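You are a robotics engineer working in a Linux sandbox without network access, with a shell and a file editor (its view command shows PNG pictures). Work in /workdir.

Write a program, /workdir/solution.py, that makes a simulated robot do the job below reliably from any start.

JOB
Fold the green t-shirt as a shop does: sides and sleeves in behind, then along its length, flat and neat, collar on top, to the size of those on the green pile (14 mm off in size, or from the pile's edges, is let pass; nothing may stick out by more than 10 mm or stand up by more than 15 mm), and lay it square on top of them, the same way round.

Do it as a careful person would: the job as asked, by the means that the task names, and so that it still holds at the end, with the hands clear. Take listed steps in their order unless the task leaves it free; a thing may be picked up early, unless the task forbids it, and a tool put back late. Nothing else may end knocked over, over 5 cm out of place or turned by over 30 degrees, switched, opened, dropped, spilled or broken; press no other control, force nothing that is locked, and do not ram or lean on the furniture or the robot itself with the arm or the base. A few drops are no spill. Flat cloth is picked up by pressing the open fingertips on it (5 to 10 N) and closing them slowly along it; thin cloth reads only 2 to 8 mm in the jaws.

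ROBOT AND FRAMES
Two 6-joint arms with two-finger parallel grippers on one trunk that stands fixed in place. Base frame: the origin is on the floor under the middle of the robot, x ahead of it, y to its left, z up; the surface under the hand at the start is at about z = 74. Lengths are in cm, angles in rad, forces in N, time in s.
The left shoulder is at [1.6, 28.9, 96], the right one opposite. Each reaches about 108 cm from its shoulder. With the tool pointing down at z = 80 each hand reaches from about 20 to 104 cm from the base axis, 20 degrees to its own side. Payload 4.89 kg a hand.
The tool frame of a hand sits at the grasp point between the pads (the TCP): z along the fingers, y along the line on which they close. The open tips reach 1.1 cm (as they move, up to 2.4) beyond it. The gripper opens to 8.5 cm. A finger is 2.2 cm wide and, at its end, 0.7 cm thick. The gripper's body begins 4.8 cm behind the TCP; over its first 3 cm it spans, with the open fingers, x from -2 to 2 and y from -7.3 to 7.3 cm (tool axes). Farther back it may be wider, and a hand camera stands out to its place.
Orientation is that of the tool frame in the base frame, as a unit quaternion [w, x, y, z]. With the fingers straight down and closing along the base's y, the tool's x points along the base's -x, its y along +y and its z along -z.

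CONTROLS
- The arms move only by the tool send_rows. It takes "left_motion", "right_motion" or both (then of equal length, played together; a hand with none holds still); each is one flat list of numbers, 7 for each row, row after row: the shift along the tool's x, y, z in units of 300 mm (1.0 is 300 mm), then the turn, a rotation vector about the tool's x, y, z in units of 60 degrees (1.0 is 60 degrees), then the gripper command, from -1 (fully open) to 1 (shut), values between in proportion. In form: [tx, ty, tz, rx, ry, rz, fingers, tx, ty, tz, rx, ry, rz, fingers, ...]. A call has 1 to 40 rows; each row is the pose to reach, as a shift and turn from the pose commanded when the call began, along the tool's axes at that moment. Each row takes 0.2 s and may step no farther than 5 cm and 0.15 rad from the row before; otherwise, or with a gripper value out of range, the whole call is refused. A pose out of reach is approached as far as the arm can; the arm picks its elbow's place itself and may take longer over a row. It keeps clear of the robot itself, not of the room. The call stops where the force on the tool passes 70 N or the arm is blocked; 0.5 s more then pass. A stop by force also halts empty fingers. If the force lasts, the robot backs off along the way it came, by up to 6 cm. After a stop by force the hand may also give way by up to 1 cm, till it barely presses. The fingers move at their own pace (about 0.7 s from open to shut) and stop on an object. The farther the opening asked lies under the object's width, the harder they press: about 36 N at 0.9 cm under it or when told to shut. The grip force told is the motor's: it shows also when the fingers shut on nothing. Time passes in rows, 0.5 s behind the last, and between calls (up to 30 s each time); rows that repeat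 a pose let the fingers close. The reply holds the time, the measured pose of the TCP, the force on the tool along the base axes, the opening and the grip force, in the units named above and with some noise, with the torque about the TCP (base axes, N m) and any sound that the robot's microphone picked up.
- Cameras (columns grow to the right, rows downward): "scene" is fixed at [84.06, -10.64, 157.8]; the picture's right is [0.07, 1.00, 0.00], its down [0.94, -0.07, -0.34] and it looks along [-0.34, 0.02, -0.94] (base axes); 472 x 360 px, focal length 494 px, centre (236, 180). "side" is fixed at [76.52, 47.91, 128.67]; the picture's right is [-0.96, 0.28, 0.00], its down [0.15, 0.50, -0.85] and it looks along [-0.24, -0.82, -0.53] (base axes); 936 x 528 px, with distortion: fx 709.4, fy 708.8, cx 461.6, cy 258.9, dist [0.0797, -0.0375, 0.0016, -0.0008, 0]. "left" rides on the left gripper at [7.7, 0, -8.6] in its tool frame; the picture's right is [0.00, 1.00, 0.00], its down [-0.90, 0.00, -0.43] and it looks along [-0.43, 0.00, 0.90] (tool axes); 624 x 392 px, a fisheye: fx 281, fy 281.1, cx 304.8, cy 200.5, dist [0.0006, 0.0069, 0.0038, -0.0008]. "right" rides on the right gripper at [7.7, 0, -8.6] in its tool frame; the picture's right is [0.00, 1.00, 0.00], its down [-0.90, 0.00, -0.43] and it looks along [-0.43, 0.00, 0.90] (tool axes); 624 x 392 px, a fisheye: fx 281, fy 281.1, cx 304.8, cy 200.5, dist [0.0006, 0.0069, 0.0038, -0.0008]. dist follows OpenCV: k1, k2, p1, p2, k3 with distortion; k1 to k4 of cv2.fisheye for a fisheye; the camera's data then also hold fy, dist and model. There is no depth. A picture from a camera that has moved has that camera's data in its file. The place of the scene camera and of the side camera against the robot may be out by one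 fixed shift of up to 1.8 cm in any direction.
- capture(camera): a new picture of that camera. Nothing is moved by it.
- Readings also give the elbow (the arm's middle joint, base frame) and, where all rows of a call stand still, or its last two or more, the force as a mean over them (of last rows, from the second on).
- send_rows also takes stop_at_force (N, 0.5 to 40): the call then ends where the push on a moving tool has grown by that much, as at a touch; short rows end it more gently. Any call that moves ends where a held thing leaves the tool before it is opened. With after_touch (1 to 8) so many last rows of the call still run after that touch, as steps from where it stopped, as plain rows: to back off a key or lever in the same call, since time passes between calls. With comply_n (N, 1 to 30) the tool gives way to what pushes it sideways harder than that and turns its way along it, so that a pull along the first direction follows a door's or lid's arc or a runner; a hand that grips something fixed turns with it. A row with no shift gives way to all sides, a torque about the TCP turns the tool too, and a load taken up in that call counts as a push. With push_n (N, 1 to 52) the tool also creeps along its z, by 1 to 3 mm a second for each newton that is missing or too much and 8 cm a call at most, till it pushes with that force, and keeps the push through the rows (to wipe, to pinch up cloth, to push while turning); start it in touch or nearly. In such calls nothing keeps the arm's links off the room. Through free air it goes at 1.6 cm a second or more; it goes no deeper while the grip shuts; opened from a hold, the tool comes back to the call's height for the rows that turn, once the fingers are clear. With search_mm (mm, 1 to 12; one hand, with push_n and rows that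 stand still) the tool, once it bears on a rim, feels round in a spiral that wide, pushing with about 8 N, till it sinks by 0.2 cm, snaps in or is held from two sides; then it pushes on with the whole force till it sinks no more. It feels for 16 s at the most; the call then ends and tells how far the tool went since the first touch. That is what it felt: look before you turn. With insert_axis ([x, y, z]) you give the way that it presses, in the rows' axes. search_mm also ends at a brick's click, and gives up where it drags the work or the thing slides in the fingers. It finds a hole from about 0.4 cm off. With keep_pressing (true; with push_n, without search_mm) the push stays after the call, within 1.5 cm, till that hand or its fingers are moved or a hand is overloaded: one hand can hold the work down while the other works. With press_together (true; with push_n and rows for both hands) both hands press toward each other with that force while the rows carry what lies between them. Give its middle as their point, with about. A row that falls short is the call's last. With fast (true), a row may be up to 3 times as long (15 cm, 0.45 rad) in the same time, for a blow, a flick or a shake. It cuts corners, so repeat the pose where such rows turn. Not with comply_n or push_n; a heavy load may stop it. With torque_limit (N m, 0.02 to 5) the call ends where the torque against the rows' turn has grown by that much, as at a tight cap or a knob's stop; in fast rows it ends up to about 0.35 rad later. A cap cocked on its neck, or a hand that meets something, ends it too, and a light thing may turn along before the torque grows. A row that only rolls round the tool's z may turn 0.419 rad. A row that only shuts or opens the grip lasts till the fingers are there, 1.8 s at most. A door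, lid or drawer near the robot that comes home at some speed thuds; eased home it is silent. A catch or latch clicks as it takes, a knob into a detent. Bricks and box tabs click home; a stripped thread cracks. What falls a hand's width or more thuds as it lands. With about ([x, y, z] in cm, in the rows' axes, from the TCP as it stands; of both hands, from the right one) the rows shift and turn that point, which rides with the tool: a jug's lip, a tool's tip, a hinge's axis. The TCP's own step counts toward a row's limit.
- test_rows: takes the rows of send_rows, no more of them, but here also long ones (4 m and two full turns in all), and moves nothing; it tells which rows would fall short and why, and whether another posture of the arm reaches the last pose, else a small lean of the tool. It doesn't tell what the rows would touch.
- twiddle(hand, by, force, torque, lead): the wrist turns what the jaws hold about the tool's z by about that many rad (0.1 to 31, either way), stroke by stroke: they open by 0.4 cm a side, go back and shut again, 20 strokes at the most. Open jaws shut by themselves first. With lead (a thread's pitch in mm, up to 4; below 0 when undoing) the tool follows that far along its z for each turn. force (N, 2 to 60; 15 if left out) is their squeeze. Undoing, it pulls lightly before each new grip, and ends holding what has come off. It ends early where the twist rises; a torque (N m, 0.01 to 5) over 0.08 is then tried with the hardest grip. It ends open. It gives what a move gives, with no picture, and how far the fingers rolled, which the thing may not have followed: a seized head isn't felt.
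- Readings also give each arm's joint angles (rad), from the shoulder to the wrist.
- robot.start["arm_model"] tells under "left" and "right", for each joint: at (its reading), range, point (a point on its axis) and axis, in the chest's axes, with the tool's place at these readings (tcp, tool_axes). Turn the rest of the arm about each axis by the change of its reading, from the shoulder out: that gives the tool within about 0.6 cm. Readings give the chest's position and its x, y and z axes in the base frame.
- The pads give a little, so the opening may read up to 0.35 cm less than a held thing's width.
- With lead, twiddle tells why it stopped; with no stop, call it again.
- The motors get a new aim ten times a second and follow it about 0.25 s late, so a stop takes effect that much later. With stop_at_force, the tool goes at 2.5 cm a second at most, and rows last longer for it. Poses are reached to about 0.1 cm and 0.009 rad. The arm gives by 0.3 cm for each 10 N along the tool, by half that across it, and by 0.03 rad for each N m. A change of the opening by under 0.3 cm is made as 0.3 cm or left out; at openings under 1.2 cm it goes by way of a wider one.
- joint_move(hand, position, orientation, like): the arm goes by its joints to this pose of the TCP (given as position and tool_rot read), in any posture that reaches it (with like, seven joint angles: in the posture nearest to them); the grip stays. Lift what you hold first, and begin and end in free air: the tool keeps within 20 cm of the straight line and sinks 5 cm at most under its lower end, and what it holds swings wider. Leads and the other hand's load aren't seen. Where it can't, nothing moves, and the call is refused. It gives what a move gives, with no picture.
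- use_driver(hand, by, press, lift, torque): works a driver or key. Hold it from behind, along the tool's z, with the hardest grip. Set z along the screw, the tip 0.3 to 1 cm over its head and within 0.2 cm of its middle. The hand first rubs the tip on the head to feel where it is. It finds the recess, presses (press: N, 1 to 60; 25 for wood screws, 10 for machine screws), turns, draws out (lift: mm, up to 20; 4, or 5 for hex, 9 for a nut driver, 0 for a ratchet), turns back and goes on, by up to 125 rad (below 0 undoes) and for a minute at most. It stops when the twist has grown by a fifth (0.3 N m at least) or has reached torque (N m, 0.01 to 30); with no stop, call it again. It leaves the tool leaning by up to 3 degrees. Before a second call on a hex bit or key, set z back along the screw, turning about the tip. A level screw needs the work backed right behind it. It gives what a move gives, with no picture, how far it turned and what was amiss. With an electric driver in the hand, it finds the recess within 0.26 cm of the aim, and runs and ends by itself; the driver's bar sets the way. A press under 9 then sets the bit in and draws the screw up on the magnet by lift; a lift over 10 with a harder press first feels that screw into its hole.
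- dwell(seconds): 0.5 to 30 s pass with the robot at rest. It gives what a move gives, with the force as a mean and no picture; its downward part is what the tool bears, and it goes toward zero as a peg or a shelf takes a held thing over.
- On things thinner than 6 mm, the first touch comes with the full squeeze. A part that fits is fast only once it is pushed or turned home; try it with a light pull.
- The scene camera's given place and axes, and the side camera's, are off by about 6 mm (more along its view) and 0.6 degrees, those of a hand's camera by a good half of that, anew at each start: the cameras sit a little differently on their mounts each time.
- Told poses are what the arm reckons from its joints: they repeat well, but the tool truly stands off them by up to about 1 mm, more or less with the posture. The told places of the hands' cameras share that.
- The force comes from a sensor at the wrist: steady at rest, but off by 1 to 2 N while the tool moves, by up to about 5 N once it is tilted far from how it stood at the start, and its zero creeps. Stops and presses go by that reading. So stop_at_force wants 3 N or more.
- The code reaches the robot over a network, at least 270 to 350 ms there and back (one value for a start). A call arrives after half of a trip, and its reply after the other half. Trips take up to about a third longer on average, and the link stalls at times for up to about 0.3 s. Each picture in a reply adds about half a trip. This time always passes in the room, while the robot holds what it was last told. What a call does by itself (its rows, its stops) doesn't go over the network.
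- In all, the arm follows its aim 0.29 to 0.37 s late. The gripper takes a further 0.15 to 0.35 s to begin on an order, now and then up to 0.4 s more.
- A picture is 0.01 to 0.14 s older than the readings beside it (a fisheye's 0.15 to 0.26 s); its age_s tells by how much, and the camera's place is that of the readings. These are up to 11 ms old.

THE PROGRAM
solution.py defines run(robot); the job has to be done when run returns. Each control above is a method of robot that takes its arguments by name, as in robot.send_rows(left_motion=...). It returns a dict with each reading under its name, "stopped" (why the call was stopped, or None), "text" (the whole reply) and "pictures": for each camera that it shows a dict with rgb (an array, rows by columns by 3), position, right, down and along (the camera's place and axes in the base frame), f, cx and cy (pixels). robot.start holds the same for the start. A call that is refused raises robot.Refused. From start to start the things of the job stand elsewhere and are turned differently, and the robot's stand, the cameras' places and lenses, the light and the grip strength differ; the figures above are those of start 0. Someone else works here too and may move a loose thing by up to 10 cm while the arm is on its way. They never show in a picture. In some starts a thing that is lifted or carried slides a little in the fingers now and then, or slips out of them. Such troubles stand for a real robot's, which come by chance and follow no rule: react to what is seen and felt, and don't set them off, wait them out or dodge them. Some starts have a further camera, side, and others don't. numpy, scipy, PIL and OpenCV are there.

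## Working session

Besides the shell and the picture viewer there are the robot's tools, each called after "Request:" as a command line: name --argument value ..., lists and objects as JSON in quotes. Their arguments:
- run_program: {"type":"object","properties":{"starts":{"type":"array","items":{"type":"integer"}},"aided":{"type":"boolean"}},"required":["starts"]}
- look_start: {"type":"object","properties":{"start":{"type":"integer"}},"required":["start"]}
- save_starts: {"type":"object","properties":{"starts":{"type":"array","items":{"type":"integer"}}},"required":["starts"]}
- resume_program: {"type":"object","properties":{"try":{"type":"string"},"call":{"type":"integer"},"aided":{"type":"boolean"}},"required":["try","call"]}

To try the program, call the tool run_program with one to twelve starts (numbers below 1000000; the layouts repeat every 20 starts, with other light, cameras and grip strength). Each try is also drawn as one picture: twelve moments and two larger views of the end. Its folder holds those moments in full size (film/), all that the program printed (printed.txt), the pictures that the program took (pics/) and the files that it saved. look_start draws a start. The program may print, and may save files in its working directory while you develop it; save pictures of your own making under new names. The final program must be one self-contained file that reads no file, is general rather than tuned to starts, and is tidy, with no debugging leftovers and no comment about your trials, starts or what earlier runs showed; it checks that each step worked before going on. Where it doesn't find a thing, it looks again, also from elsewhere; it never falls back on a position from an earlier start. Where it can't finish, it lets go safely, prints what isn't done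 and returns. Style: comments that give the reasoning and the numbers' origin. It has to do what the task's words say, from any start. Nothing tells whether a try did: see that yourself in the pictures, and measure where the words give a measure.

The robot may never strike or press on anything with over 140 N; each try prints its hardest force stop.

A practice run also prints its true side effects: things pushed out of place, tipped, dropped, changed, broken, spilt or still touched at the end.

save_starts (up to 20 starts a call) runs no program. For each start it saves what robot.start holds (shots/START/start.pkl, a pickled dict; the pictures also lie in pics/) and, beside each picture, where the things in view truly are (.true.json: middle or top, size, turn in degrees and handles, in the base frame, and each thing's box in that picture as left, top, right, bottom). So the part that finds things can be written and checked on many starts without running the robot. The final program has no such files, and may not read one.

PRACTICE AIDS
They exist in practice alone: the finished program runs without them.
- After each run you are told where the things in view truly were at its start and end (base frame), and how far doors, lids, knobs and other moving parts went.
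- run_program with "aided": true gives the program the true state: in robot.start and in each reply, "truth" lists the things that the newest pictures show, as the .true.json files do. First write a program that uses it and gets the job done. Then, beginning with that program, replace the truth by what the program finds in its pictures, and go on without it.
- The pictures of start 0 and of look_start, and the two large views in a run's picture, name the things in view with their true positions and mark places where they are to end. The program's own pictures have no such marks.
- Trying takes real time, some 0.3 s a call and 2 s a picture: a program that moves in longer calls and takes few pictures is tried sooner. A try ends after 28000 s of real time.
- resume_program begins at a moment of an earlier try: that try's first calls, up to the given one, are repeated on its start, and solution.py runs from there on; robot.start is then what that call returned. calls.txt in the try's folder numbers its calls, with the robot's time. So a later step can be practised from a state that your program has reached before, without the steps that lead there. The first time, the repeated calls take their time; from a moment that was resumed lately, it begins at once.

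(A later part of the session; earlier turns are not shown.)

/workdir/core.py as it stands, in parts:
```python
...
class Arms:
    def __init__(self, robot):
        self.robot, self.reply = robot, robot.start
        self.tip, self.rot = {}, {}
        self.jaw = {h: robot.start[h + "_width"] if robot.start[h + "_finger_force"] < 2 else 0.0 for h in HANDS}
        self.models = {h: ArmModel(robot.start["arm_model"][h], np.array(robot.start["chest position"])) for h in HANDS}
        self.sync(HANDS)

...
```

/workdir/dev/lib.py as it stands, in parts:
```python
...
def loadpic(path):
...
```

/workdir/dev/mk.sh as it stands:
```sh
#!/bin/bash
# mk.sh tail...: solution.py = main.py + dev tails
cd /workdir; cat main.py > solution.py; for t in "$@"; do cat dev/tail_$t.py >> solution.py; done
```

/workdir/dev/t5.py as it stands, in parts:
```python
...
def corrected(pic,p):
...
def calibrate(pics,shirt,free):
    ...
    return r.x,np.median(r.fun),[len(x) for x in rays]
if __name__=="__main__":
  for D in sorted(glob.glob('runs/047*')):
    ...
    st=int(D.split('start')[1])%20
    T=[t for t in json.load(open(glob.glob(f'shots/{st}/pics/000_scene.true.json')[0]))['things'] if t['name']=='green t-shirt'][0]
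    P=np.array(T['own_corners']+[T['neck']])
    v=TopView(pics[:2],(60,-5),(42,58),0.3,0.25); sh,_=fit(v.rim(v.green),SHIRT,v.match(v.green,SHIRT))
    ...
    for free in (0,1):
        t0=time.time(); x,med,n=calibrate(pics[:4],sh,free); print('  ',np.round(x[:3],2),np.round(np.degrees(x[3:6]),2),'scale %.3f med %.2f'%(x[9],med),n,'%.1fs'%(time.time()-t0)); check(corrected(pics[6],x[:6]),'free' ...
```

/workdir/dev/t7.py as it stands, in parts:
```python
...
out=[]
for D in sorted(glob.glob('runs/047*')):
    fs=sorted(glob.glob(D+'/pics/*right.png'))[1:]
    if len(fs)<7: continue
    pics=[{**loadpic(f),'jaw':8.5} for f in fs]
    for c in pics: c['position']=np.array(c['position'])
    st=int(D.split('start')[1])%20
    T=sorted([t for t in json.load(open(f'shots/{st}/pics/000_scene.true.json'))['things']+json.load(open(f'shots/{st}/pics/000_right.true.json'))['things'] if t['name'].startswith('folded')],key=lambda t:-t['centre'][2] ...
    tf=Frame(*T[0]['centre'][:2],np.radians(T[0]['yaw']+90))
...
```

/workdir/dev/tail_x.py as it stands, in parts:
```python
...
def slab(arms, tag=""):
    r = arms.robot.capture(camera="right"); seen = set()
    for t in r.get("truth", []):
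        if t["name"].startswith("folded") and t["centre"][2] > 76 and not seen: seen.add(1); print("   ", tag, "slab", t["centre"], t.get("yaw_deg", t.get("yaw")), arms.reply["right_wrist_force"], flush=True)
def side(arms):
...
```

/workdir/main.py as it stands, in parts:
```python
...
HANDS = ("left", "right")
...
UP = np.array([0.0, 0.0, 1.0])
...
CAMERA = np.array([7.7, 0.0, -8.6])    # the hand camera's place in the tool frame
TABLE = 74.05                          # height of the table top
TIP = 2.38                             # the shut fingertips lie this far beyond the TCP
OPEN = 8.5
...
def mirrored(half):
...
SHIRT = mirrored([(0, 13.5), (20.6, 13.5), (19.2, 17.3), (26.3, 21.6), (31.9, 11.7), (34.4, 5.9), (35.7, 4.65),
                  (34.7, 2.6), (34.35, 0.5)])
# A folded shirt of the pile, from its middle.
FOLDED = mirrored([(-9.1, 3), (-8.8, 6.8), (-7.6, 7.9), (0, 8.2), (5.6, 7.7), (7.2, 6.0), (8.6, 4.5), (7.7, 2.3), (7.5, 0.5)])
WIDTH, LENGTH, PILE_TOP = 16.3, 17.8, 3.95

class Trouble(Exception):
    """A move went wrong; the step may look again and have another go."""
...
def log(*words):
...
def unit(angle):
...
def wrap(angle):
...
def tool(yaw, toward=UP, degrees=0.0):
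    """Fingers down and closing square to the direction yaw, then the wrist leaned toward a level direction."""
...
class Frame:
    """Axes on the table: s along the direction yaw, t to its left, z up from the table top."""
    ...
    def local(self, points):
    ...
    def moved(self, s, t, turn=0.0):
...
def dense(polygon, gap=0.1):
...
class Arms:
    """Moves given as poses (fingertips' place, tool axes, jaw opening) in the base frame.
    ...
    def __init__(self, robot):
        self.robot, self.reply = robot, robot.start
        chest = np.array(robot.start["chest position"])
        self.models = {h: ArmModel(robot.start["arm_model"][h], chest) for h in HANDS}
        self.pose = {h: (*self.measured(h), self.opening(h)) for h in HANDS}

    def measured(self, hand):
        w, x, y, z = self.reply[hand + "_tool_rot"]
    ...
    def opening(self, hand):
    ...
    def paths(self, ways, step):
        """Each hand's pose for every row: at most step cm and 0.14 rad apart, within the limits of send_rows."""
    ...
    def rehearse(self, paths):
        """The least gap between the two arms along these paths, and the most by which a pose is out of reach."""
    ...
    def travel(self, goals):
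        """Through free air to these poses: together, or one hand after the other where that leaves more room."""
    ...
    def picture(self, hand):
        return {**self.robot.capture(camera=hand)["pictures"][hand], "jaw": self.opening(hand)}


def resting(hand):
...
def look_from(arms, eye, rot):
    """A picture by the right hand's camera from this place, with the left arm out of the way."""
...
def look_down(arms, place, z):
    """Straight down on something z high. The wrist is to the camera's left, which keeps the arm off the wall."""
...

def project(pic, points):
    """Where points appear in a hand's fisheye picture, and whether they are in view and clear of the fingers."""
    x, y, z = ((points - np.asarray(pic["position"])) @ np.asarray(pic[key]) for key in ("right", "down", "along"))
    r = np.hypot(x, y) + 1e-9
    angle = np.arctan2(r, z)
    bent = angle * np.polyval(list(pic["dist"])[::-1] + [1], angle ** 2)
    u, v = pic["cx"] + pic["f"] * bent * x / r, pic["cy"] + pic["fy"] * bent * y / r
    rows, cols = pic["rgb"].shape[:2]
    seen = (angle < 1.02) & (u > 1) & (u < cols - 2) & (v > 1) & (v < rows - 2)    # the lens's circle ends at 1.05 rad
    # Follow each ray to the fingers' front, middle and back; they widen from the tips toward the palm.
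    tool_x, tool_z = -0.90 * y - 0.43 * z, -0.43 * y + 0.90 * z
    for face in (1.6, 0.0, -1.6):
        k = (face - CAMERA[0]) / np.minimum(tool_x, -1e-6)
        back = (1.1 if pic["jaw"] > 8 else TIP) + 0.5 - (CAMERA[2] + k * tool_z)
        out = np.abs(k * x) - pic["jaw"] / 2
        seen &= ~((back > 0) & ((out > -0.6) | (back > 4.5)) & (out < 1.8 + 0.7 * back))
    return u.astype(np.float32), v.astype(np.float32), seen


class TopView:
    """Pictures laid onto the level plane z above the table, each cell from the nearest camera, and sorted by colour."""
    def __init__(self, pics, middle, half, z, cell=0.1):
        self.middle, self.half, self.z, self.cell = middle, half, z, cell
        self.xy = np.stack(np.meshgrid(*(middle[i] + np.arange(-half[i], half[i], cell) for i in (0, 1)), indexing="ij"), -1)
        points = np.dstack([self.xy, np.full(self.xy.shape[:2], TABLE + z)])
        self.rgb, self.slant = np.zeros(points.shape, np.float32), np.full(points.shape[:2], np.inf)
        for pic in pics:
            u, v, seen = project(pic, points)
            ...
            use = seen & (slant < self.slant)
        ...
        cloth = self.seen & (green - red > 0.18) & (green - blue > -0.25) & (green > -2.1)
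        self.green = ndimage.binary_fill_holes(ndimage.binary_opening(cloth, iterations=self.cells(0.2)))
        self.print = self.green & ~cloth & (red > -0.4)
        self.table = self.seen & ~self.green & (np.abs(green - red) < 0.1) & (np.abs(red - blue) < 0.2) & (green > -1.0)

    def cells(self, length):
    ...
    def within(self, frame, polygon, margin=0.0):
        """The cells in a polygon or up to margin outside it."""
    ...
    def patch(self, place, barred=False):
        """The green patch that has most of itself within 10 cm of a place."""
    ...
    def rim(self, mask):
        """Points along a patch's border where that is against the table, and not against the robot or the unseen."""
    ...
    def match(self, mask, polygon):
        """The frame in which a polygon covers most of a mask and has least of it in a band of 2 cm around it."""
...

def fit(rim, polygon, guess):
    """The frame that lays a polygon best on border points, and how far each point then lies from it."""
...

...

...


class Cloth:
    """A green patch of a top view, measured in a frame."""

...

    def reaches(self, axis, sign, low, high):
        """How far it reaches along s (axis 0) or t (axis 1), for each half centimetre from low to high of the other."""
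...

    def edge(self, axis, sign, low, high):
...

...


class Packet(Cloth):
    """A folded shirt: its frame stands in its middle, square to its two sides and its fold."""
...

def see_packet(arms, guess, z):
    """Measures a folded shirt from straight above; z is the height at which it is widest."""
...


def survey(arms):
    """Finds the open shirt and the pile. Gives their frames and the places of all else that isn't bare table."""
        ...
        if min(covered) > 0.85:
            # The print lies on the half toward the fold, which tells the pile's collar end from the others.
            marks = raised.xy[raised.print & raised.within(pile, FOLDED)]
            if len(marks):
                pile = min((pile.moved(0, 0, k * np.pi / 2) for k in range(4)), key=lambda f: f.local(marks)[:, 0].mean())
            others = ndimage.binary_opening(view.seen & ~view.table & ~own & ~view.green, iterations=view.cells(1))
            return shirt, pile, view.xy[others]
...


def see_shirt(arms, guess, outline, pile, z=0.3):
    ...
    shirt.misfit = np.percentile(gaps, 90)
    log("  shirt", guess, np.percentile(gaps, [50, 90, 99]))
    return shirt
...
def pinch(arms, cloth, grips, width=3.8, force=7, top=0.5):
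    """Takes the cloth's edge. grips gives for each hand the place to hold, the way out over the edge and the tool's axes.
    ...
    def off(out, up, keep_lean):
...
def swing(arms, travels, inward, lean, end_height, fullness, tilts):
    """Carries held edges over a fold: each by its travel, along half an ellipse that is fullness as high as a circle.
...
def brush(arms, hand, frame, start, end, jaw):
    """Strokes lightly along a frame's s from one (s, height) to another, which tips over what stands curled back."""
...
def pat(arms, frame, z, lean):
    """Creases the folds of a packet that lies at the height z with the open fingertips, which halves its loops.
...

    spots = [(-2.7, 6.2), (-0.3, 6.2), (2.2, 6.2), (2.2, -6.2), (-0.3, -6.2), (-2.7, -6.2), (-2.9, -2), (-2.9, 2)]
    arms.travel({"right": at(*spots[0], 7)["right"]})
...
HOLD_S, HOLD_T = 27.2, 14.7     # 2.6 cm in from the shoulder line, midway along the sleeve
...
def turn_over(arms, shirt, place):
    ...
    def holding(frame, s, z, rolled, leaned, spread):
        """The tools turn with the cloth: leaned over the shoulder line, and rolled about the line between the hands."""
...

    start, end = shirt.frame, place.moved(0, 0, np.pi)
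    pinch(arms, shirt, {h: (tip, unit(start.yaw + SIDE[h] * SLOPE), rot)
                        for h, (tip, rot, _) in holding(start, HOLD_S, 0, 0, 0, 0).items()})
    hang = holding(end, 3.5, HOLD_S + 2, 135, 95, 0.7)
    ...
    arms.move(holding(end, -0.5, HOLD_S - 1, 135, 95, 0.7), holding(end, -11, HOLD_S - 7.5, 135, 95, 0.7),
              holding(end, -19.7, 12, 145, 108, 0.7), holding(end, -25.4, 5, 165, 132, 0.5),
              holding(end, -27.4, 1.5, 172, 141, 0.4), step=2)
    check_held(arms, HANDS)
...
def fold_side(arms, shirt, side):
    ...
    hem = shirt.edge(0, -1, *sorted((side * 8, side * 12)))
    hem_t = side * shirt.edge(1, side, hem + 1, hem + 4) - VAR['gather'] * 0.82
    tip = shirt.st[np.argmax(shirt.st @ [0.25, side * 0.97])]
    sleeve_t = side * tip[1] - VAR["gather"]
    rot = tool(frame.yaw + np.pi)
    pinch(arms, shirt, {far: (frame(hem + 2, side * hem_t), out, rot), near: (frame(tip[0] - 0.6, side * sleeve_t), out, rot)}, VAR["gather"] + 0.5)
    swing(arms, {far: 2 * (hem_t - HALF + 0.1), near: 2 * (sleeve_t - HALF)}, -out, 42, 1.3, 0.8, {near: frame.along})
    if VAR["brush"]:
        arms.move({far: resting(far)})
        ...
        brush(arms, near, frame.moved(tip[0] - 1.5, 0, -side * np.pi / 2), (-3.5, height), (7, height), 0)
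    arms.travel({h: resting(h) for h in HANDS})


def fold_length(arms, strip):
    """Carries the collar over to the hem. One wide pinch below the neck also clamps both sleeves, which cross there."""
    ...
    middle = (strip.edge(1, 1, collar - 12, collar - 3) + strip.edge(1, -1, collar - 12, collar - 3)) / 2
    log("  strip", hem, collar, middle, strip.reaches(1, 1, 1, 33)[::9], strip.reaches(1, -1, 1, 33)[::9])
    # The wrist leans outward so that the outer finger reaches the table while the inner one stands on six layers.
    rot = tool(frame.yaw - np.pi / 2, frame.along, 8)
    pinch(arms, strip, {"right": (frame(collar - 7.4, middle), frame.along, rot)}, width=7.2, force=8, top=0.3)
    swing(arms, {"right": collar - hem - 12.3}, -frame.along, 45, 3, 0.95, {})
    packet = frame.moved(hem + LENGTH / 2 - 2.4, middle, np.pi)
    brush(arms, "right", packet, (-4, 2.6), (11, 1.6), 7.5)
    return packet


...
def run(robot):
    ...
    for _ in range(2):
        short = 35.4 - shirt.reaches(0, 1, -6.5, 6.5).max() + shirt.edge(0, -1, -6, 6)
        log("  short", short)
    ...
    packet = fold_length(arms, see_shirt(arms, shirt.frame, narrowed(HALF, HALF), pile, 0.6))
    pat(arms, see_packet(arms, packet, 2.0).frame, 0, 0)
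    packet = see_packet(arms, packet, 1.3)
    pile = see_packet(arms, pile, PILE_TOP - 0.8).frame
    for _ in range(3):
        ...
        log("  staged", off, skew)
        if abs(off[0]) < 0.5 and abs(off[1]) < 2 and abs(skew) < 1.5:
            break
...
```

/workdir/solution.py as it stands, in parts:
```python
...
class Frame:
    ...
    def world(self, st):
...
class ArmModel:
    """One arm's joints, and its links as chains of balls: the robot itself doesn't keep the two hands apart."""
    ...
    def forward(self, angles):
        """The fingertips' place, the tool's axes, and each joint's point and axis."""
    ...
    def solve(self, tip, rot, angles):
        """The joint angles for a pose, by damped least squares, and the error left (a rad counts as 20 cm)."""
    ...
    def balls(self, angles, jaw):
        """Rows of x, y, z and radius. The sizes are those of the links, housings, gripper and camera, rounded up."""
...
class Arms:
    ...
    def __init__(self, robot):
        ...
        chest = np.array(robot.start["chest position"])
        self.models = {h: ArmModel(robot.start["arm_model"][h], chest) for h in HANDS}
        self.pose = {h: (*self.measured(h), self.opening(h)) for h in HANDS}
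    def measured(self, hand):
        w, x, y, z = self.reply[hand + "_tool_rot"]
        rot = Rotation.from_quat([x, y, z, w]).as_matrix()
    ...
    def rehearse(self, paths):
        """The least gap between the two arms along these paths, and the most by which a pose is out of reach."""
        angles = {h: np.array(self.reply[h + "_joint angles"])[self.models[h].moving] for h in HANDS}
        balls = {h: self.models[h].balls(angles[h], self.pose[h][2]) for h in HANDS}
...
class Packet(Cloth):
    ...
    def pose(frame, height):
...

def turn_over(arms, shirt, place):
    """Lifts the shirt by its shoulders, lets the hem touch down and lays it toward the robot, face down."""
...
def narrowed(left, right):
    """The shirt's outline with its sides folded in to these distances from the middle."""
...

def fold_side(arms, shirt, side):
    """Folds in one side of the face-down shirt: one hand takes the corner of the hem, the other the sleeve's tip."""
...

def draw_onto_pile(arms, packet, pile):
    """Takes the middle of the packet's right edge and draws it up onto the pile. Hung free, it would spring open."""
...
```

View /workdir/dev/s.png

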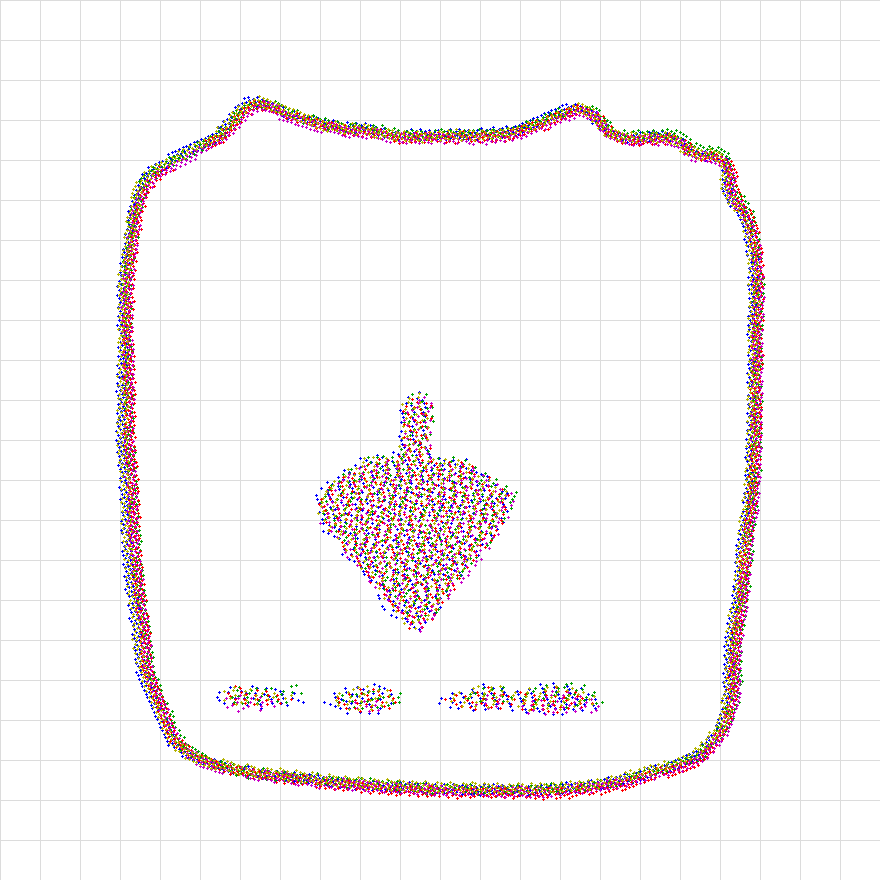

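```bash
cd /workdir
cat > dev/t8.py <<'E'
from t5 import *
F2=np.array([(-8.7,1.5),(-8.2,5.6),(-7.55,6.6),(-5.5,7.4),(-1,7.85),(3.8,7.85),(6.6,7.3),(7.6,5.5),(8.45,4.6),(7.95,3.2),(7.6,0.5),(7.7,-1.8),(8.3,-3.5),(7.6,-4.4),(7.5,-5.8),(7,-7.2),(4.5,-7.9),(-0.8,-7.9),(-7,-7.2),(-8.05,-6.2),(-8.8,-2.8)])
for D in sorted(glob.glob('runs/047*')):
    fs=sorted(glob.glob(D+'/pics/*right.png'))[1:]
    if len(fs)<7: continue
    pics=[{**loadpic(f),'jaw':8.5} for f in fs]
    for c in pics: c['position']=np.array(c['position'])
    st=int(D.split('start')[1])%20
    A=json.load(open(f'shots/{st}/pics/000_scene.true.json'))['things']+json.load(open(f'shots/{st}/pics/000_right.true.json'))['things']
    T=[t for t in A if t['name']=='green t-shirt'][0]; P=np.array(T['own_corners']+[T['neck']])
    T=sorted([t for t in A if t['name'].startswith('folded')],key=lambda t:-t['centre'][2]); tf=Frame(*T[0]['centre'][:2],np.radians(T[0]['yaw']+90))
    v=TopView(pics[:2],(60,-5),(42,58),0.3,0.25); sh,_=fit(v.rim(v.green),SHIRT,v.match(v.green,SHIRT))
    for name,idx in (('4',[0,1,2,3]),('3',[2,3,6]),('5',[0,1,2,3,6])):
        x,med,n=calibrate([pics[i] for i in idx],sh,0)
        c=corrected(pics[6],x[:6]); v=TopView([c],sh(18,0),(26,28),0.2,0.1); m=ndimage.binary_dilation(v.patch(sh(18,0))&v.within(sh,SHIRT,2)); fr,g=fit(v.rim(m),SHIRT,sh); L=fr.local(P)
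        c=corrected(pics[4],x[:6]); v=TopView([c],tf.origin,(24,24),3.2); m=ndimage.binary_dilation(v.patch(tf.origin)); tem,g=fit(v.rim(m),F2,tf)
        print(st,name,np.round(x[:3],2),np.round(np.degrees(x[3:6]),2),'med %.2f'%med,'shirt t %.2f s %.2f yaw %.2f'%(L[:,1].mean(),L[:,0].mean(),np.degrees(np.arctan2(L[4,1]-L[:2,1].mean(),34))),'pile',np.round(tf.local(tem.origin),2),'%.1f'%np.degrees(wrap(tem.yaw-tf.yaw)),np.percentile(g,[50,90]).round(2))
E
python3 dev/t8.py
cat > dev/t9.py <<'E'
import sys,pickle; sys.path.insert(0,'.')
from main import *
class R: start=pickle.load(open('shots/10/start.pkl','rb'))
a=Arms(R)
for x in (55,58,61,64):
  for y in (-12,0,4,8):
    o=[]
    for yaw in (-np.pi/2,np.pi/2):
        rot=tool(yaw); eye=np.array([x,y,TABLE+32])-9*unit(yaw)
        g,m=a.rehearse(a.paths([{"left":resting("left"),"right":(eye-rot@CAMERA+TIP*rot[:,2],rot,OPEN)}],4.5)); o+=[g,m]
    print(x,y,np.round(o,1))
E
python3 dev/t9.py
```

```text
0 4 [-0.32 -0.05 -0.79] [ 0.02 -0.25 -0.08] med 0.12 shirt t 0.08 s 17.64 yaw -0.07 pile [0.02 0.12] -0.2 [0.08 0.15]
0 3 [-0.17  0.02 -0.7 ] [-0.09 -0.   -0.34] med 0.11 shirt t 0.04 s 17.64 yaw 0.04 pile [0.01 0.12] -0.6 [0.07 0.15]
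0 5 [-0.32  0.02 -0.77] [-0.08 -0.25 -0.13] med 0.12 shirt t 0.14 s 17.65 yaw -0.32 pile [0.01 0.13] -0.4 [0.08 0.15]
9 4 [ 0.3  -0.1   0.29] [ 0.01 -0.03 -0.56] med 0.12 shirt t 0.12 s 17.68 yaw -0.39 pile [ 0.03 -0.04] 0.3 [0.07 0.15]
9 3 [ 0.29 -0.08  0.28] [-0.03 -0.15 -0.06] med 0.11 shirt t 0.13 s 17.69 yaw -0.82 pile [-0.03  0.01] 0.8 [0.08 0.15]
9 5 [ 0.32 -0.04  0.28] [-0.08  0.01 -0.58] med 0.11 shirt t 0.03 s 17.71 yaw -0.10 pile [ 0.04 -0.03] 0.4 [0.07 0.15]
14 4 [ 0.02  0.06 -0.15] [ 0.39 -0.76  0.01] med 0.11 shirt t 0.15 s 17.73 yaw -0.04 pile [-0.05 -0.04] -0.1 [0.08 0.16]
14 3 [ 0.07  0.18 -0.14] [ 0.23 -0.68 -0.  ] med 0.11 shirt t 0.27 s 17.76 yaw -0.11 pile [-0.06 -0.01] -0.1 [0.08 0.16]
14 5 [ 0.05  0.1  -0.17] [ 0.33 -0.71 -0.01] med 0.11 shirt t 0.27 s 17.75 yaw -0.09 pile [-0.05 -0.04] -0.1 [0.08 0.16]
16 4 [ 0.07 -0.25 -0.47] [ 0.57 -0.38  0.1 ] med 0.12 shirt t 0.15 s 17.70 yaw -0.21 pile [-0.06 -0.02] 0.1 [0.08 0.15]
16 3 [ 0.19 -0.14 -0.47] [ 0.42 -0.18 -0.  ] med 0.12 shirt t 0.04 s 17.73 yaw 0.22 pile [-0.04 -0.01] 0.1 [0.08 0.16]
16 5 [ 0.11 -0.18 -0.49] [ 0.47 -0.33  0.13] med 0.12 shirt t 0.05 s 17.73 yaw 0.19 pile [-0.06 -0.01] 0.1 [0.08 0.15]
5 4 [-0.12  0.19  0.12] [ 0.3  -0.03  0.09] med 0.11 shirt t -0.02 s 17.72 yaw 0.05 pile [0.03 0.1 ] -0.1 [0.07 0.15]
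5 3 [-0.06  0.31  0.11] [0.14 0.01 0.31] med 0.11 shirt t 0.11 s 17.75 yaw -0.37 pile [0.   0.14] 0.0 [0.08 0.15]
5 5 [-0.06  0.26  0.1 ] [0.2  0.05 0.09] med 0.11 shirt t 0.00 s 17.75 yaw 0.05 pile [0.02 0.11] -0.1 [0.07 0.15]
55 -12 [21.5  0.  25.3  0. ]
55 0 [10.9  0.  17.4  0. ]
55 4 [ 7.6  0.  13.6  0. ]
55 8 [ 4.5  0.  10.1  0. ]
58 -12 [21.9  0.  25.2  0. ]
58 0 [12.1  0.  18.5  0. ]
58 4 [ 9.1  0.  15.1  0. ]
58 8 [ 6.2  0.  11.9  0. ]
61 -12 [22.3  0.  25.2  0. ]
61 0 [13.2  0.  20.1  0. ]
61 4 [10.4  0.  16.9  0. ]
61 8 [ 7.8  0.  14.   0. ]
64 -12 [22.7  0.  25.1  0. ]
64 0 [14.4  0.  20.9  0. ]
64 4 [11.7  0.  18.2  0. ]
64 8 [ 9.1  0.  15.2  0. ]
```

```bash
cd /workdir; cp main.py dev/main_046.py; python3 - <<'E'
import re
s=open('main.py').read()
def rep(a,b,n=1):
    global s
    assert s.count(a)>=1,a
    s=s.replace(a,b,n)
rep('''# A folded shirt of the pile, from its middle.
FOLDED = mirrored([(-9.1, 3), (-8.8, 6.8), (-7.6, 7.9), (0, 8.2), (5.6, 7.7), (7.2, 6.0), (8.6, 4.5), (7.7, 2.3), (7.5, 0.5)])
''','''# A folded shirt of the pile, from its middle: round from the fold by the left side, the collar and the right side.
FOLDED = np.array([(-8.7, 1.5), (-8.2, 5.6), (-7.55, 6.6), (-5.5, 7.4), (-1, 7.85), (3.8, 7.85), (6.6, 7.3), (7.6, 5.5),
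                   (8.45, 4.6), (7.95, 3.2), (7.6, 0.5), (7.7, -1.8), (8.3, -3.5), (7.6, -4.4), (7.5, -5.8), (7, -7.2),
                   (4.5, -7.9), (-0.8, -7.9), (-7, -7.2), (-8.05, -6.2), (-8.8, -2.8)])
''')
rep('''TABLE = 74.05 ''','''CAMERA_AXES = ("right", "down", "along")
TABLE = 74.05 ''')
rep('''        self.pose = {h: (*self.measured(h), self.opening(h)) for h in HANDS}
''','''        self.pose = {h: (*self.measured(h), self.opening(h)) for h in HANDS}
        self.camera_error = {h: np.zeros(6) for h in HANDS}
''')
rep('''        return {**self.robot.capture(camera=hand)["pictures"][hand], "jaw": self.opening(hand)}
''','''        return corrected({**self.capture(hand), "jaw": self.opening(hand)}, self.camera_error[hand])

    def capture(self, hand):
        return self.robot.capture(camera=hand)["pictures"][hand]
''')
rep('''def project(pic, points):''','''def corrected(pic, error):
    """The picture with its camera shifted and turned by six numbers, taken along the camera's own axes."""
    axes = np.array([pic[key] for key in CAMERA_AXES])
    turned = Rotation.from_rotvec(error[3:]).as_matrix() @ axes
    return {**pic, "position": pic["position"] + error[:3] @ axes, **dict(zip(CAMERA_AXES, turned))}


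def project(pic, points):''')
rep('''((points - np.asarray(pic["position"])) @ np.asarray(pic[key]) for key in ("right", "down", "along"))''','''((points - pic["position"]) @ pic[key] for key in CAMERA_AXES)''')
rep('''        self.green = ndimage.binary_fill_holes(ndimage.binary_opening(cloth, iterations=self.cells(0.2)))
        self.print = self.green & ~cloth & (red > -0.4)
''','''        filled = ndimage.binary_fill_holes(ndimage.binary_opening(cloth, iterations=self.cells(0.2)))
        self.green = ndimage.binary_dilation(filled)    # blur with the brighter wood takes about a cell off the rim
        self.print = filled & ~cloth & (red > -0.4)
''')
a=s.index('def fit(rim'); b=s.index('class Cloth')
s=s[:a]+'''def gauge(polygon):
    """A function that tells how far points lie to one side or the other of a polygon's outline."""
    points = dense(polygon)
    tree, normals = cKDTree(points), (np.roll(points, -1, 0) - points)[:, ::-1] * [1, -1]
    normals /= np.linalg.norm(normals, axis=1, keepdims=True) + 1e-9

    def gaps(st):
        distance, nearest = tree.query(st)
        across = ((st - points[nearest]) * normals[nearest]).sum(1)
        return np.where(distance < 0.3, across, np.copysign(distance, across))

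    return gaps


def fit(rim, polygon, guess):
    """The frame that lays a polygon best on border points, and how far each point then lies from it."""
    gaps, rim = gauge(polygon), rim[::max(1, len(rim) // 800)]
    if len(rim) < 50:
        raise Trouble("too little of the cloth's edge is in view")
    best = least_squares(lambda p: gaps(Frame(*p).local(rim)), [*guess.origin[:2], guess.yaw],
                         loss="cauchy", f_scale=0.4, x_scale=[1, 1, 0.05], max_nfev=60)
    return Frame(*best.x), np.abs(best.fun)


def calibrate(arms, shirt, pics):
    """Finds how the right hand's camera sits on its mount, which may put things out by 1 cm. Tells whether it could.

    Seen with the hand turned either way, the open shirt's outline seems to lie in different places unless that is right.
    """
    middle, gaps, rays = np.minimum(shirt(18, 0), (61, 4, TABLE)), gauge(SHIRT), []    # farther off is out of reach
    pics = pics + [look_from(arms, middle + 32 * UP - 9 * unit(yaw), tool(yaw)) for yaw in (-np.pi / 2, np.pi / 2)]
    for pic in pics:
        view = TopView([pic], shirt(18, 0), (26, 28), 0.2, 0.125)
        rim = view.rim(view.green & view.within(shirt, SHIRT, 2))[::3]
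        ray = np.c_[rim, np.full(len(rim), TABLE + 0.2)] - pic["position"]
        rays.append(ray[np.hypot(ray[:, 0], ray[:, 1]) < -0.9 * ray[:, 2]] @ np.array([pic[key] for key in CAMERA_AXES]).T)

    def misfit(p):
        parts = [p[:3], 50 * p[3:6]]    # the error is expected to be some 0.3 cm and 0.006 rad
        for pic, ray in zip(pics, rays):
            pic = corrected(pic, p[:6])
            ray = ray @ np.array([pic[key] for key in CAMERA_AXES])
            parts.append(gaps(Frame(*p[6:]).local(pic["position"] + ray * (TABLE + 0.2 - pic["position"][2]) / ray[:, 2:])))
        return np.concatenate(parts)

    best = least_squares(misfit, [0] * 6 + [*shirt.origin[:2], shirt.yaw], loss="soft_l1", f_scale=0.3,
                         x_scale=[1, 1, 1, 0.02, 0.02, 0.02, 1, 1, 0.05], max_nfev=60)
    agreed = len(best.fun) > 600 and np.percentile(np.abs(best.fun), 85) < 0.4
    log("  camera", best.x[:3], np.degrees(best.x[3:6]), len(best.fun), np.percentile(np.abs(best.fun), 85))
    if agreed:
        arms.camera_error["right"] = best.x[:6]
    return agreed


'''+s[b:]
a=s.index('def see_packet'); b=s.index('def survey')
s=s[:a]+'''def collar_ahead(frame, marks):
    """A folded shirt is nearly square. Its print lies on the half toward the fold, which tells the collar end."""
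    if not len(marks):
        return frame
    return min((frame.moved(0, 0, k * np.pi / 2) for k in range(4)), key=lambda turned: turned.local(marks)[:, 0].mean())


def see_folded(arms, place, z):
    """A folded shirt from straight above, z being the height at which it is widest: the view, its patch, its rough frame."""
    for _ in range(3):
        view = TopView([look_down(arms, place, z)], place, (24, 24), z)
        mask = view.patch(place)
        eye, place = place, view.xy[mask].mean(0)
        if np.linalg.norm(place - eye[:2]) < 2:
            break
    yaw = np.radians(cv2.minAreaRect(view.xy[mask].astype(np.float32))[2])
    return view, mask, collar_ahead(Frame(*place, yaw), view.xy[view.print & mask])


def see_packet(arms, guess, z):
    packet = Packet(*see_folded(arms, guess.origin, z))
    log("  packet", packet.frame, packet.width, packet.length)
    return packet


def see_pile(arms, guess):
    view, mask, rough = see_folded(arms, guess.origin, PILE_TOP - 0.75)
    pile, gaps = fit(view.rim(mask), FOLDED, rough)
    log("  pile", pile, np.percentile(gaps, 90))
    return pile


'''+s[b:]
rep('''            # The print lies on the half toward the fold, which tells the pile's collar end from the others.
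            marks = raised.xy[raised.print & raised.within(pile, FOLDED)]
            if len(marks):
                pile = min((pile.moved(0, 0, k * np.pi / 2) for k in range(4)), key=lambda f: f.local(marks)[:, 0].mean())
''','''            pile = collar_ahead(pile, raised.xy[raised.print & raised.within(pile, FOLDED)])
            calibrate(arms, shirt, pics)
''')
rep('''    log("  shirt", guess, np.percentile(gaps, [50, 90, 99]))''','''    log("  shirt", guess, np.percentile(gaps, [90, 99]))''')
# flip variants
rep('''    start, end = shirt.frame, place.moved(0, 0, np.pi)
''','''    HOLD_S, HOLD_T, deep = VAR["hold"]
    start, end = shirt.frame, place.moved(0, 0, np.pi)
''')
rep('''holding(start, HOLD_S, 0, 0, 0, 0).items()})''','''holding(start, HOLD_S, 0, 0, 0, 0).items()}, deep + 1.1)''')
rep('''holding(end, -19.7, 12, 145, 108, 0.7), holding(end, -25.4, 5, 165, 132, 0.5),
              holding(end, -27.4, 1.5, 172, 141, 0.4), step=2)''','''holding(end, 7.5 - HOLD_S, 12, 145, 108, 0.7), holding(end, 1.8 - HOLD_S, 5, 165, 132, 0.5),
              holding(end, -0.2 - HOLD_S, 1.5, 172, 141, 0.4), step=2)''')
rep('''hem_t = side * shirt.edge(1, side, hem + 1, hem + 4) - VAR['gather'] * 0.82''','''hem_t = side * shirt.edge(1, side, hem + 1, hem + 4) - 2.1''')
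rep('''side * tip[1] - VAR["gather"]''','''side * tip[1] - 2.5''')
rep('''VAR["gather"] + 0.5)''','''3.0)''')
a=s.index('    if VAR["brush"]:'); b=s.index('    arms.travel({h: resting(h) for h in HANDS})\n\n\ndef fold_length')
s=s[:a]+s[b:]
rep('''    pinch(arms, strip, {"right": (frame(collar - 7.4, middle), frame.along, rot)}, width=7.2, force=8, top=0.3)
    swing(arms, {"right": collar - hem - 12.3}, -frame.along, 45, 3, 0.95, {})
    packet = frame.moved(hem + LENGTH / 2 - 2.4, middle, np.pi)
    brush(arms, "right", packet, (-4, 2.6), (11, 1.6), 7.5)
    return packet
''','''    hand = "left" if frame(hem, middle)[1] > 1 else "right"
    arms.travel({h: resting(h) for h in HANDS})
    pinch(arms, strip, {hand: (frame(collar - 7.5, middle), frame.along, rot)}, width=7.2, force=8, top=0.3)
    swing(arms, {hand: collar - hem - 12.55}, -frame.along, VAR["lean"], 3, 0.95, {})
    return frame.moved(hem + LENGTH / 2 - 2.4, middle, np.pi)
''')
rep('''    log("  strip", hem, collar, middle, strip.reaches(1, 1, 1, 33)[::9], strip.reaches(1, -1, 1, 33)[::9])''','''    log("  strip", hem, collar, middle, strip.reaches(1, 1, 2, 29)[::17], strip.reaches(1, -1, 2, 29)[::17])''')
rep('''(-2.9, -2), (-2.9, 2)]''','''(-2.9, -2), (-2.9, 2), (1.2, 2), (1.2, -2)]''')
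rep('''        short = 35.4 - shirt.reaches(0, 1, -6.5, 6.5).max() + shirt.edge(0, -1, -6, 6)''','''        short = 35.4 - np.mean([shirt.reaches(0, 1, low, low + 4).max() for low in (-6.5, 2.5)]) + shirt.edge(0, -1, -6, 6)''')
rep('''    pat(arms, see_packet(arms, packet, 2.0).frame, 0, 0)
''','''    packet = see_packet(arms, packet, 2.0).frame
    brush(arms, "right", packet, (-1, 4.2), (10, 3.8), 7.5)
    packet = see_packet(arms, packet, 2.0).frame
    pat(arms, packet, 0, 0)
''')
rep('''    pile = see_packet(arms, pile, PILE_TOP - 0.8).frame''','''    pile = see_pile(arms, pile)''')
rep('''abs(off[0]) < 0.5 and abs(off[1]) < 2 and abs(skew) < 1.5''','''abs(off[0]) < 0.8 and abs(off[1]) < 2 and abs(skew) < 2''')
open('main.py','w').write(s)
E
cat > dev/tail_truth.py <<'E'


# ---- dev tail
def _capture(self, hand):
    r = self.robot.capture(camera=hand)
    self.truth = r.get("truth", [])
    return r["pictures"][hand]
Arms.capture = _capture
def _wrap(f):
    def g(arms, *a, **k):
        out = f(arms, *a, **k)
        for t in arms.truth:
            if t["name"] == "green t-shirt": print("    top %.2f" % (t["top_z"] - TABLE), flush=True)
        if f.__name__ == "see_packet":
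            try: arms.robot.capture(camera="side")
            except Exception: pass
        return out
    return g
see_packet = _wrap(see_packet); see_shirt = _wrap(see_shirt)
E
cat > dev/tail_e.py <<'E'

_run = run
def run(robot):
    global VAR
    k = int(abs(robot.start["left_position"][0] * 100 + robot.start["right_position"][1] * 700))
    holds = [(27.2, 14.7, 2.7), (27.75, 15.0, 2.1), (28.5, 13.7, 2.1)]
    VAR = {"hold": holds[k % 3], "lean": (45, 45)[k // 3 % 2]}
    print(VAR)
    _run(robot)
E
grep -n "VAR" main.py; python3 - <<'E'
import pickle,glob
for i in range(20):
    s=pickle.load(open(f'/workdir/shots/{i}/start.pkl','rb')); print(i,s['left_position'],s['right_position'],list(s['pictures']))
E
```

```text
678:    HOLD_S, HOLD_T, deep = VAR["hold"]
739:    swing(arms, {hand: collar - hem - 12.55}, -frame.along, VAR["lean"], 3, 0.95, {})
0 [54.89, 11.2, 108.21] [55.12, -29.99, 102.41] ['scene', 'right', 'left', 'side']
1 [62.46, 30.67, 97.5] [61.28, -27.55, 99.46] ['scene', 'right', 'left', 'side']
2 [60.03, 29.38, 105.83] [53.15, -27.94, 98.79] ['scene', 'right', 'left', 'side']
3 [61.32, 28.6, 104.59] [50.89, -23.56, 103.22] ['scene', 'right', 'left', 'side']
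4 [59.22, 22.7, 107.79] [67.54, -35.16, 107.49] ['scene', 'right', 'left', 'side']
5 [65.67, 29.87, 103.05] [55.21, -29.26, 98.41] ['scene', 'right', 'left', 'side']
6 [55.64, 28.66, 107.39] [65.37, -29.96, 104.01] ['scene', 'right', 'left', 'side']
7 [54.45, 25.79, 107.55] [58.48, -19.38, 99.78] ['scene', 'right', 'left', 'side']
8 [56.15, 27.22, 100.57] [61.81, -26.39, 97.68] ['scene', 'right', 'left', 'side']
9 [52.63, 19.49, 102.56] [65.01, -34.58, 98.71] ['scene', 'right', 'left', 'side']
10 [59.27, 19.96, 98.52] [52.62, -19.3, 99.72] ['scene', 'right', 'left', 'side']
11 [58.75, 29.59, 101.49] [67.72, -29.45, 104.77] ['scene', 'right', 'left', 'side']
12 [55.28, 26.84, 107.77] [59.63, -22.14, 103.38] ['scene', 'right', 'left', 'side']
13 [57.94, 24.72, 103.61] [53.45, -31.16, 107.01] ['scene', 'right', 'left', 'side']
14 [57.81, 27.44, 103.85] [67.13, -21.98, 104.18] ['scene', 'right', 'left', 'side']
15 [65.92, 27.67, 98.24] [58.03, -20.52, 106.38] ['scene', 'right', 'left', 'side']
16 [52.98, 18.31, 107.64] [62.46, -37.25, 98.67] ['scene', 'right', 'left', 'side']
17 [67.79, 21.1, 97.64] [67.0, -34.26, 99.0] ['scene', 'right', 'left', 'side']
18 [60.52, 32.25, 97.52] [55.93, -24.24, 99.99] ['scene', 'right', 'left', 'side']
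19 [54.37, 24.14, 100.47] [71.09, -36.49, 97.98] ['scene', 'right', 'left', 'side']
```

```bash
cd /workdir; python3 - <<'E'
import pickle
P=[pickle.load(open(f'/workdir/shots/{i}/start.pkl','rb')) for i in range(20)]
L=[[round(s['left_position'][0],1),round(s['left_position'][1],1),round(s['right_position'][0],1)] for s in P]
open('dev/tail_v.py','w').write(f'''

_LAY = np.array({L})
def layout(robot):
    return int(np.linalg.norm(_LAY - [*robot.start["left_position"][:2], robot.start["right_position"][0]], axis=1).argmin())
''')
E
cat > dev/tail_e.py <<'E'

_run = run
def run(robot):
    global VAR
    k = layout(robot)
    holds = [(27.2, 14.7, 2.7), (27.75, 15.0, 2.1), (28.5, 13.7, 2.1)]
    VAR = {"hold": holds[k % 3], "lean": 45}
    print(VAR)
    _run(robot)
E
cat > dev/fake.py <<'E'
# a robot with a make-believe world: follows rows by IK, draws flat polygons; the steps are assumed to work
import sys,pickle,json,time,glob; sys.path.insert(0,'/workdir')
import solution as M, numpy as np, cv2
from solution import *
from matplotlib.path import Path
class Fake:
    class Refused(Exception): pass
    def __init__(s,start):
        s.start=pickle.load(open(f'/workdir/shots/{start}/start.pkl','rb'))
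        T=sum((json.load(open(f))['things'] for f in sorted(glob.glob(f'/workdir/shots/{start}/pics/*.true.json'))),[])
        sh=[t for t in T if t['name']=='green t-shirt'][0]; oc=np.array(sh['own_corners']); o=(oc[0]+oc[1])/2; d=np.array(sh['neck'])-o
        p=max((t for t in T if t['name'].startswith('folded')),key=lambda t:t['centre'][2]); s.pile=Frame(*p['centre'][:2],np.radians(p['yaw']+90))
        du=[t for t in T if t['name']=='duster'][0]; s.duster=cv2.convexHull(np.array(du['corners']+du['own_corners'],np.float32)[:,:2].copy())[:,0]
        s.shirt=(Frame(*o[:2],np.arctan2(d[1],d[0])),SHIRT,0.2,(24,0))
        s.M={h:ArmModel(s.start['arm_model'][h],np.array([0,0,96.])) for h in HANDS}
        s.q={h:s.M[h].home.copy() for h in HANDS}; s.pose={h:s.M[h].forward(s.q[h])[:2] for h in HANDS}; s.jaw={h:8.5 for h in HANDS}; s.t=0; s.worst=[99,99,99,0]; s.n=0
        s.cam=s.start['pictures']['right']; s.start.update(s.reply())
    def reply(s):
        r={'stopped':None,'text':'','time_s':s.t}
        for h in HANDS:
            p,R=s.pose[h]; x,y,z,w=Rotation.from_matrix(R).as_quat()
            q=list(s.q[h]); q.insert(2,0.)
            r.update({h+'_position':list(p-TIP*R[:,2]),h+'_tool_rot':[w,x,y,z],h+'_width':max(0.75,s.jaw[h]),h+'_wrist_force':[0,0,0],h+'_finger_force':0,h+'_joint angles':q})
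        return r
    def send_rows(s,**k):
        rows={h:np.reshape(k[h+'_motion'],(-1,7)) for h in HANDS if h+'_motion' in k}; p0=dict(s.pose); s.n+=1
        for r in rows.values():
            assert 1<=len(r)<=40; r0=np.vstack([np.zeros(7),r]); assert np.linalg.norm(np.diff(r0[:,:3],axis=0),axis=1).max()*30<=5,'step'
            Q=Rotation.from_rotvec(r0[:,3:6]*np.pi/3); assert (Q[:-1].inv()*Q[1:]).magnitude().max()<=0.15,'turn'
        for i in range(len(next(iter(rows.values())))):
            e=0
            for h,r in rows.items():
                p,R=p0[h]; R1=R@Rotation.from_rotvec(r[i,3:6]*np.pi/3).as_matrix(); p1=p-TIP*R[:,2]+R@r[i,:3]*30+TIP*R1[:,2]
                s.pose[h]=(p1,R1); s.jaw[h]=(1-r[i,6])*4.25; s.q[h],err=s.M[h].solve(p1,R1,s.q[h]); e=max(e,err)
            a,b=[s.M[h].balls(s.q[h],s.jaw[h]) for h in HANDS]; A=np.vstack([a,b]); big=A[A[:,3]>2]; far=A[A[:,0]>15]
            s.worst=[min(s.worst[0],(cdist(a[:,:3],b[:,:3])-a[:,3:]-b[:,3]).min()),min(s.worst[1],(big[:,2]-big[:,3]).min()-TABLE),min(s.worst[2],(far[:,1]-far[:,3]).min()),max(s.worst[3],e)]; s.t+=.2
        s.t+=0.9
        return s.reply()
    def capture(s,camera):
        if camera=='side': return {}
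        p,R=s.pose[camera]; c=dict(s.cam); c['position']=p-TIP*R[:,2]+R@CAMERA
        for k,v in zip(CAMERA_AXES,([0,1,0],[-.903,0,-.43],[-.43,0,.903])): c[k]=R@v
        H,W=c['rgb'].shape[:2]; u,v=np.meshgrid(np.arange(W),np.arange(H)); x,y=(u-c['cx'])/c['f'],(v-c['cy'])/c['fy']; r=np.hypot(x,y)+1e-9; a=r
        for _ in range(4): a=r/np.polyval(list(c['dist'])[::-1]+[1],a**2)
        d=(np.sin(a)*x/r)[...,None]*c['right']+(np.sin(a)*y/r)[...,None]*c['down']+np.cos(a)[...,None]*c['along']
        im=np.zeros((H,W,3),np.uint8); im[:]=(205,180,140); sq=np.array([(2,2),(2,-2),(-2,-2),(-2,2)]); fr,poly,z,mark=s.shirt
        L=[(s.duster,1.5,(220,190,60)),(s.pile.world(FOLDED),3.2,(85,120,85)),(s.pile.world(sq+[-2.8,0]),3.2,(230,220,200)),(fr.world(poly),z,(85,120,85))]
        if mark: L.append((fr.world(sq+mark),z,(230,220,200)))
        for P,z,col in L:
            xy=c['position'][:2]+d[...,:2]*((TABLE+z-c['position'][2])/np.minimum(d[...,2:],-1e-3))
            m=np.zeros((2400,2400),np.uint8); cv2.fillPoly(m,[np.round((np.asarray(P)+[0,60])*20).astype(np.int32)],1); m=cv2.erode(m,np.ones((5,5)))
            im[cv2.remap(m,(xy[...,0]*20).astype(np.float32),((xy[...,1]+60)*20).astype(np.float32),cv2.INTER_NEAREST)>0]=col
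        c['rgb']=im; return {'pictures':{camera:c}}
def hook(name,after):
    f=getattr(M,name)
    def g(arms,*a,**k):
        out=f(arms,*a,**k); after(arms.robot,out,*a); return out
    setattr(M,name,g)
PK=np.array([(-8.9,8),(6.6,8),(8.9,4.65),(7.5,0),(8.9,-4.65),(6.6,-8),(-8.9,-8)])
hook('turn_over',lambda r,o,sh,place,*a:setattr(r,'shirt',(place,SHIRT,0.2,None)))
hook('fold_side',lambda r,o,sh,side,*a:setattr(r,'shirt',(r.shirt[0],narrowed(7.9,99 if side>0 else 7.9),0.4,None)))
hook('fold_length',lambda r,o,*a:setattr(r,'shirt',(r.shirt[0].moved(6.5,0,np.pi),PK,1.5,(-2.8,0))))
hook('slide',lambda r,o,route,*a:setattr(r,'shirt',(route[-1],*r.shirt[1:])))
hook('draw_onto_pile',lambda r,o,*a:setattr(r,'shirt',(r.pile,PK,5.2,(-2.8,0))))
def one(i):
    import io,contextlib,traceback
    r=Fake(i); t=time.process_time(); o=io.StringIO()
    with contextlib.redirect_stdout(o):
        try: M.run(r)
        except Exception: print(traceback.format_exc()[-700:])
    L=o.getvalue().strip().split('\n')
    return '%d calls %d t %.0f cpu %.0f gap %.1f table %.1f ymin %.1f ik %.2f | '%(i,r.n,r.t,time.process_time()-t,*r.worst)+('\n'.join(L) if len(sys.argv)==2 or 'Error' in L[-1] or 'Trouble' in L[-1] else L[-1])
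if __name__=='__main__':
    import multiprocessing as mp
    for x in mp.Pool().imap(one,[int(a) for a in sys.argv[1:]] or range(20)): print(x,flush=True)
E
sed -i '/matplotlib/d' dev/fake.py; nproc; dev/mk.sh truth v e; time OMP_NUM_THREADS=1 python3 dev/fake.py 3
```

```text
2
3 calls 121 t 271 cpu 5 gap 3.8 table 3.6 ymin -47.0 ik 0.05 | {'hold': (27.2, 14.7, 2.7), 'lean': 45}
  camera [-0.0, 0.02, 0.05] [-0.03, -0.02, 0.04] 2058 0.12
  shirt (49.41, 3.07, 0.8 deg) [0.14, 0.22]
  shirt (72.50, 7.47, -179.9 deg) [0.13, 0.18]
  short -0.1
  shirt (72.55, 7.48, -179.9 deg) [0.13, 0.21]
  shirt (72.50, 7.53, -179.9 deg) [0.15, 0.22]
  strip 0.02 35.64 0.04 [7.89, 7.88, 7.87, 7.86] [7.86, 8.0, 7.88, 7.89]
  packet (65.93, 7.53, 0.1 deg) 15.8 17.41
  packet (65.98, 7.48, 0.1 deg) 15.8 17.4
  packet (65.96, 7.48, 0.0 deg) 16.1 17.85
  pile (45.79, -27.31, 17.2 deg) 0.12
  packet (38.94, -5.35, 17.3 deg) 16.11 17.88
  staged [-0.03, 0.01] 0.03
  held 0.75
  packet (45.76, -27.29, 17.2 deg) 16.02 17.73
  laid [-0.02, 0.03] -0.06
real	0m5.268s
user	0m5.063s
sys	0m0.289s
```

```bash
cd /workdir
OMP_NUM_THREADS=1 python3 dev/fake.py
```

```text
0 calls 121 t 273 cpu 6 gap 4.6 table 3.6 ymin -60.4 ik 0.05 |   laid [-0.04, -0.01] 0.12
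1 calls 121 t 267 cpu 6 gap 4.6 table 3.6 ymin -50.2 ik 0.05 |   laid [-0.02, 0.02] -0.09
2 calls 121 t 270 cpu 6 gap 4.6 table 3.6 ymin -51.6 ik 0.05 |   laid [-0.03, 0.0] -0.11
3 calls 121 t 271 cpu 6 gap 3.8 table 3.6 ymin -47.0 ik 0.05 |   laid [-0.02, 0.03] -0.06
4 calls 121 t 268 cpu 6 gap 4.6 table 3.6 ymin -50.3 ik 0.05 |   laid [-0.05, -0.03] 0.15
5 calls 121 t 267 cpu 6 gap 4.6 table 3.6 ymin -50.5 ik 0.05 |   laid [-0.05, 0.02] -0.17
6 calls 121 t 269 cpu 6 gap 4.6 table 3.6 ymin -50.7 ik 0.05 |   laid [-0.04, -0.0] 0.09
7 calls 121 t 268 cpu 6 gap 4.6 table 3.6 ymin -55.3 ik 0.05 |   laid [-0.05, 0.01] -0.2
8 calls 121 t 267 cpu 6 gap 4.6 table 3.6 ymin -50.5 ik 0.05 |   laid [-0.05, -0.01] 0.15
9 calls 121 t 268 cpu 6 gap 4.6 table 3.6 ymin -53.7 ik 0.05 |   laid [-0.05, -0.01] 0.11
10 calls 121 t 266 cpu 6 gap 4.6 table 3.6 ymin -49.3 ik 0.05 |   laid [-0.05, 0.0] -0.31
11 calls 121 t 269 cpu 6 gap 4.7 table 3.6 ymin -50.9 ik 0.05 |   laid [-0.02, -0.01] -0.35
12 calls 121 t 269 cpu 6 gap 4.6 table 3.6 ymin -53.8 ik 0.05 |   laid [-0.05, -0.0] 0.04
13 calls 121 t 268 cpu 6 gap 4.6 table 3.6 ymin -50.6 ik 0.05 |   laid [-0.03, 0.01] 0.04
14 calls 121 t 269 cpu 6 gap 4.6 table 3.6 ymin -49.3 ik 0.05 |   laid [-0.02, -0.02] 0.17
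15 calls 121 t 269 cpu 6 gap 4.7 table 3.6 ymin -51.9 ik 0.05 |   laid [-0.03, 0.02] -0.13
16 calls 121 t 271 cpu 5 gap 4.6 table 3.6 ymin -56.0 ik 0.05 |   laid [-0.02, 0.0] -0.17
17 calls 121 t 268 cpu 5 gap 4.5 table 3.6 ymin -50.3 ik 0.05 |   laid [-0.04, 0.01] -0.14
18 calls 6 t 11 cpu 1 gap 13.3 table 16.0 ymin -44.0 ik 0.04 | {'hold': (27.2, 14.7, 2.7), 'lean': 45}
_from(arms, middle + 32 * UP - 9 * unit(yaw), tool(yaw)) for yaw in (-np.pi / 2, np.pi / 2)]
                   ~~~~~~~~~^^^^^^^^^^^^^^^^^^^^^^^^^^^^^^^^^^^^^^^^^^^^^^^^^^^
  File "/workdir/solution.py", line 262, in look_from
    arms.travel({"left": resting("left"), "right": (eye - rot @ CAMERA + TIP * rot[:, 2], rot, OPEN)})
    ~~~~~~~~~~~^^^^^^^^^^^^^^^^^^^^^^^^^^^^^^^^^^^^^^^^^^^^^^^^^^^^^^^^^^^^^^^^^^^^^^^^^^^^^^^^^^^^^^^
  File "/workdir/solution.py", line 247, in travel
    self.move(*best)
    ~~~~~~~~~^^^^^^^
  File "/workdir/solution.py", line 218, in move
    raise Trouble("the arms would meet" if gap < 0.3 else "a pose is out of reach")
solution.Trouble: a pose is out of reach
19 calls 121 t 271 cpu 5 gap 4.5 table 3.6 ymin -51.7 ik 0.05 |   laid [-0.06, 0.02] 0.05
```

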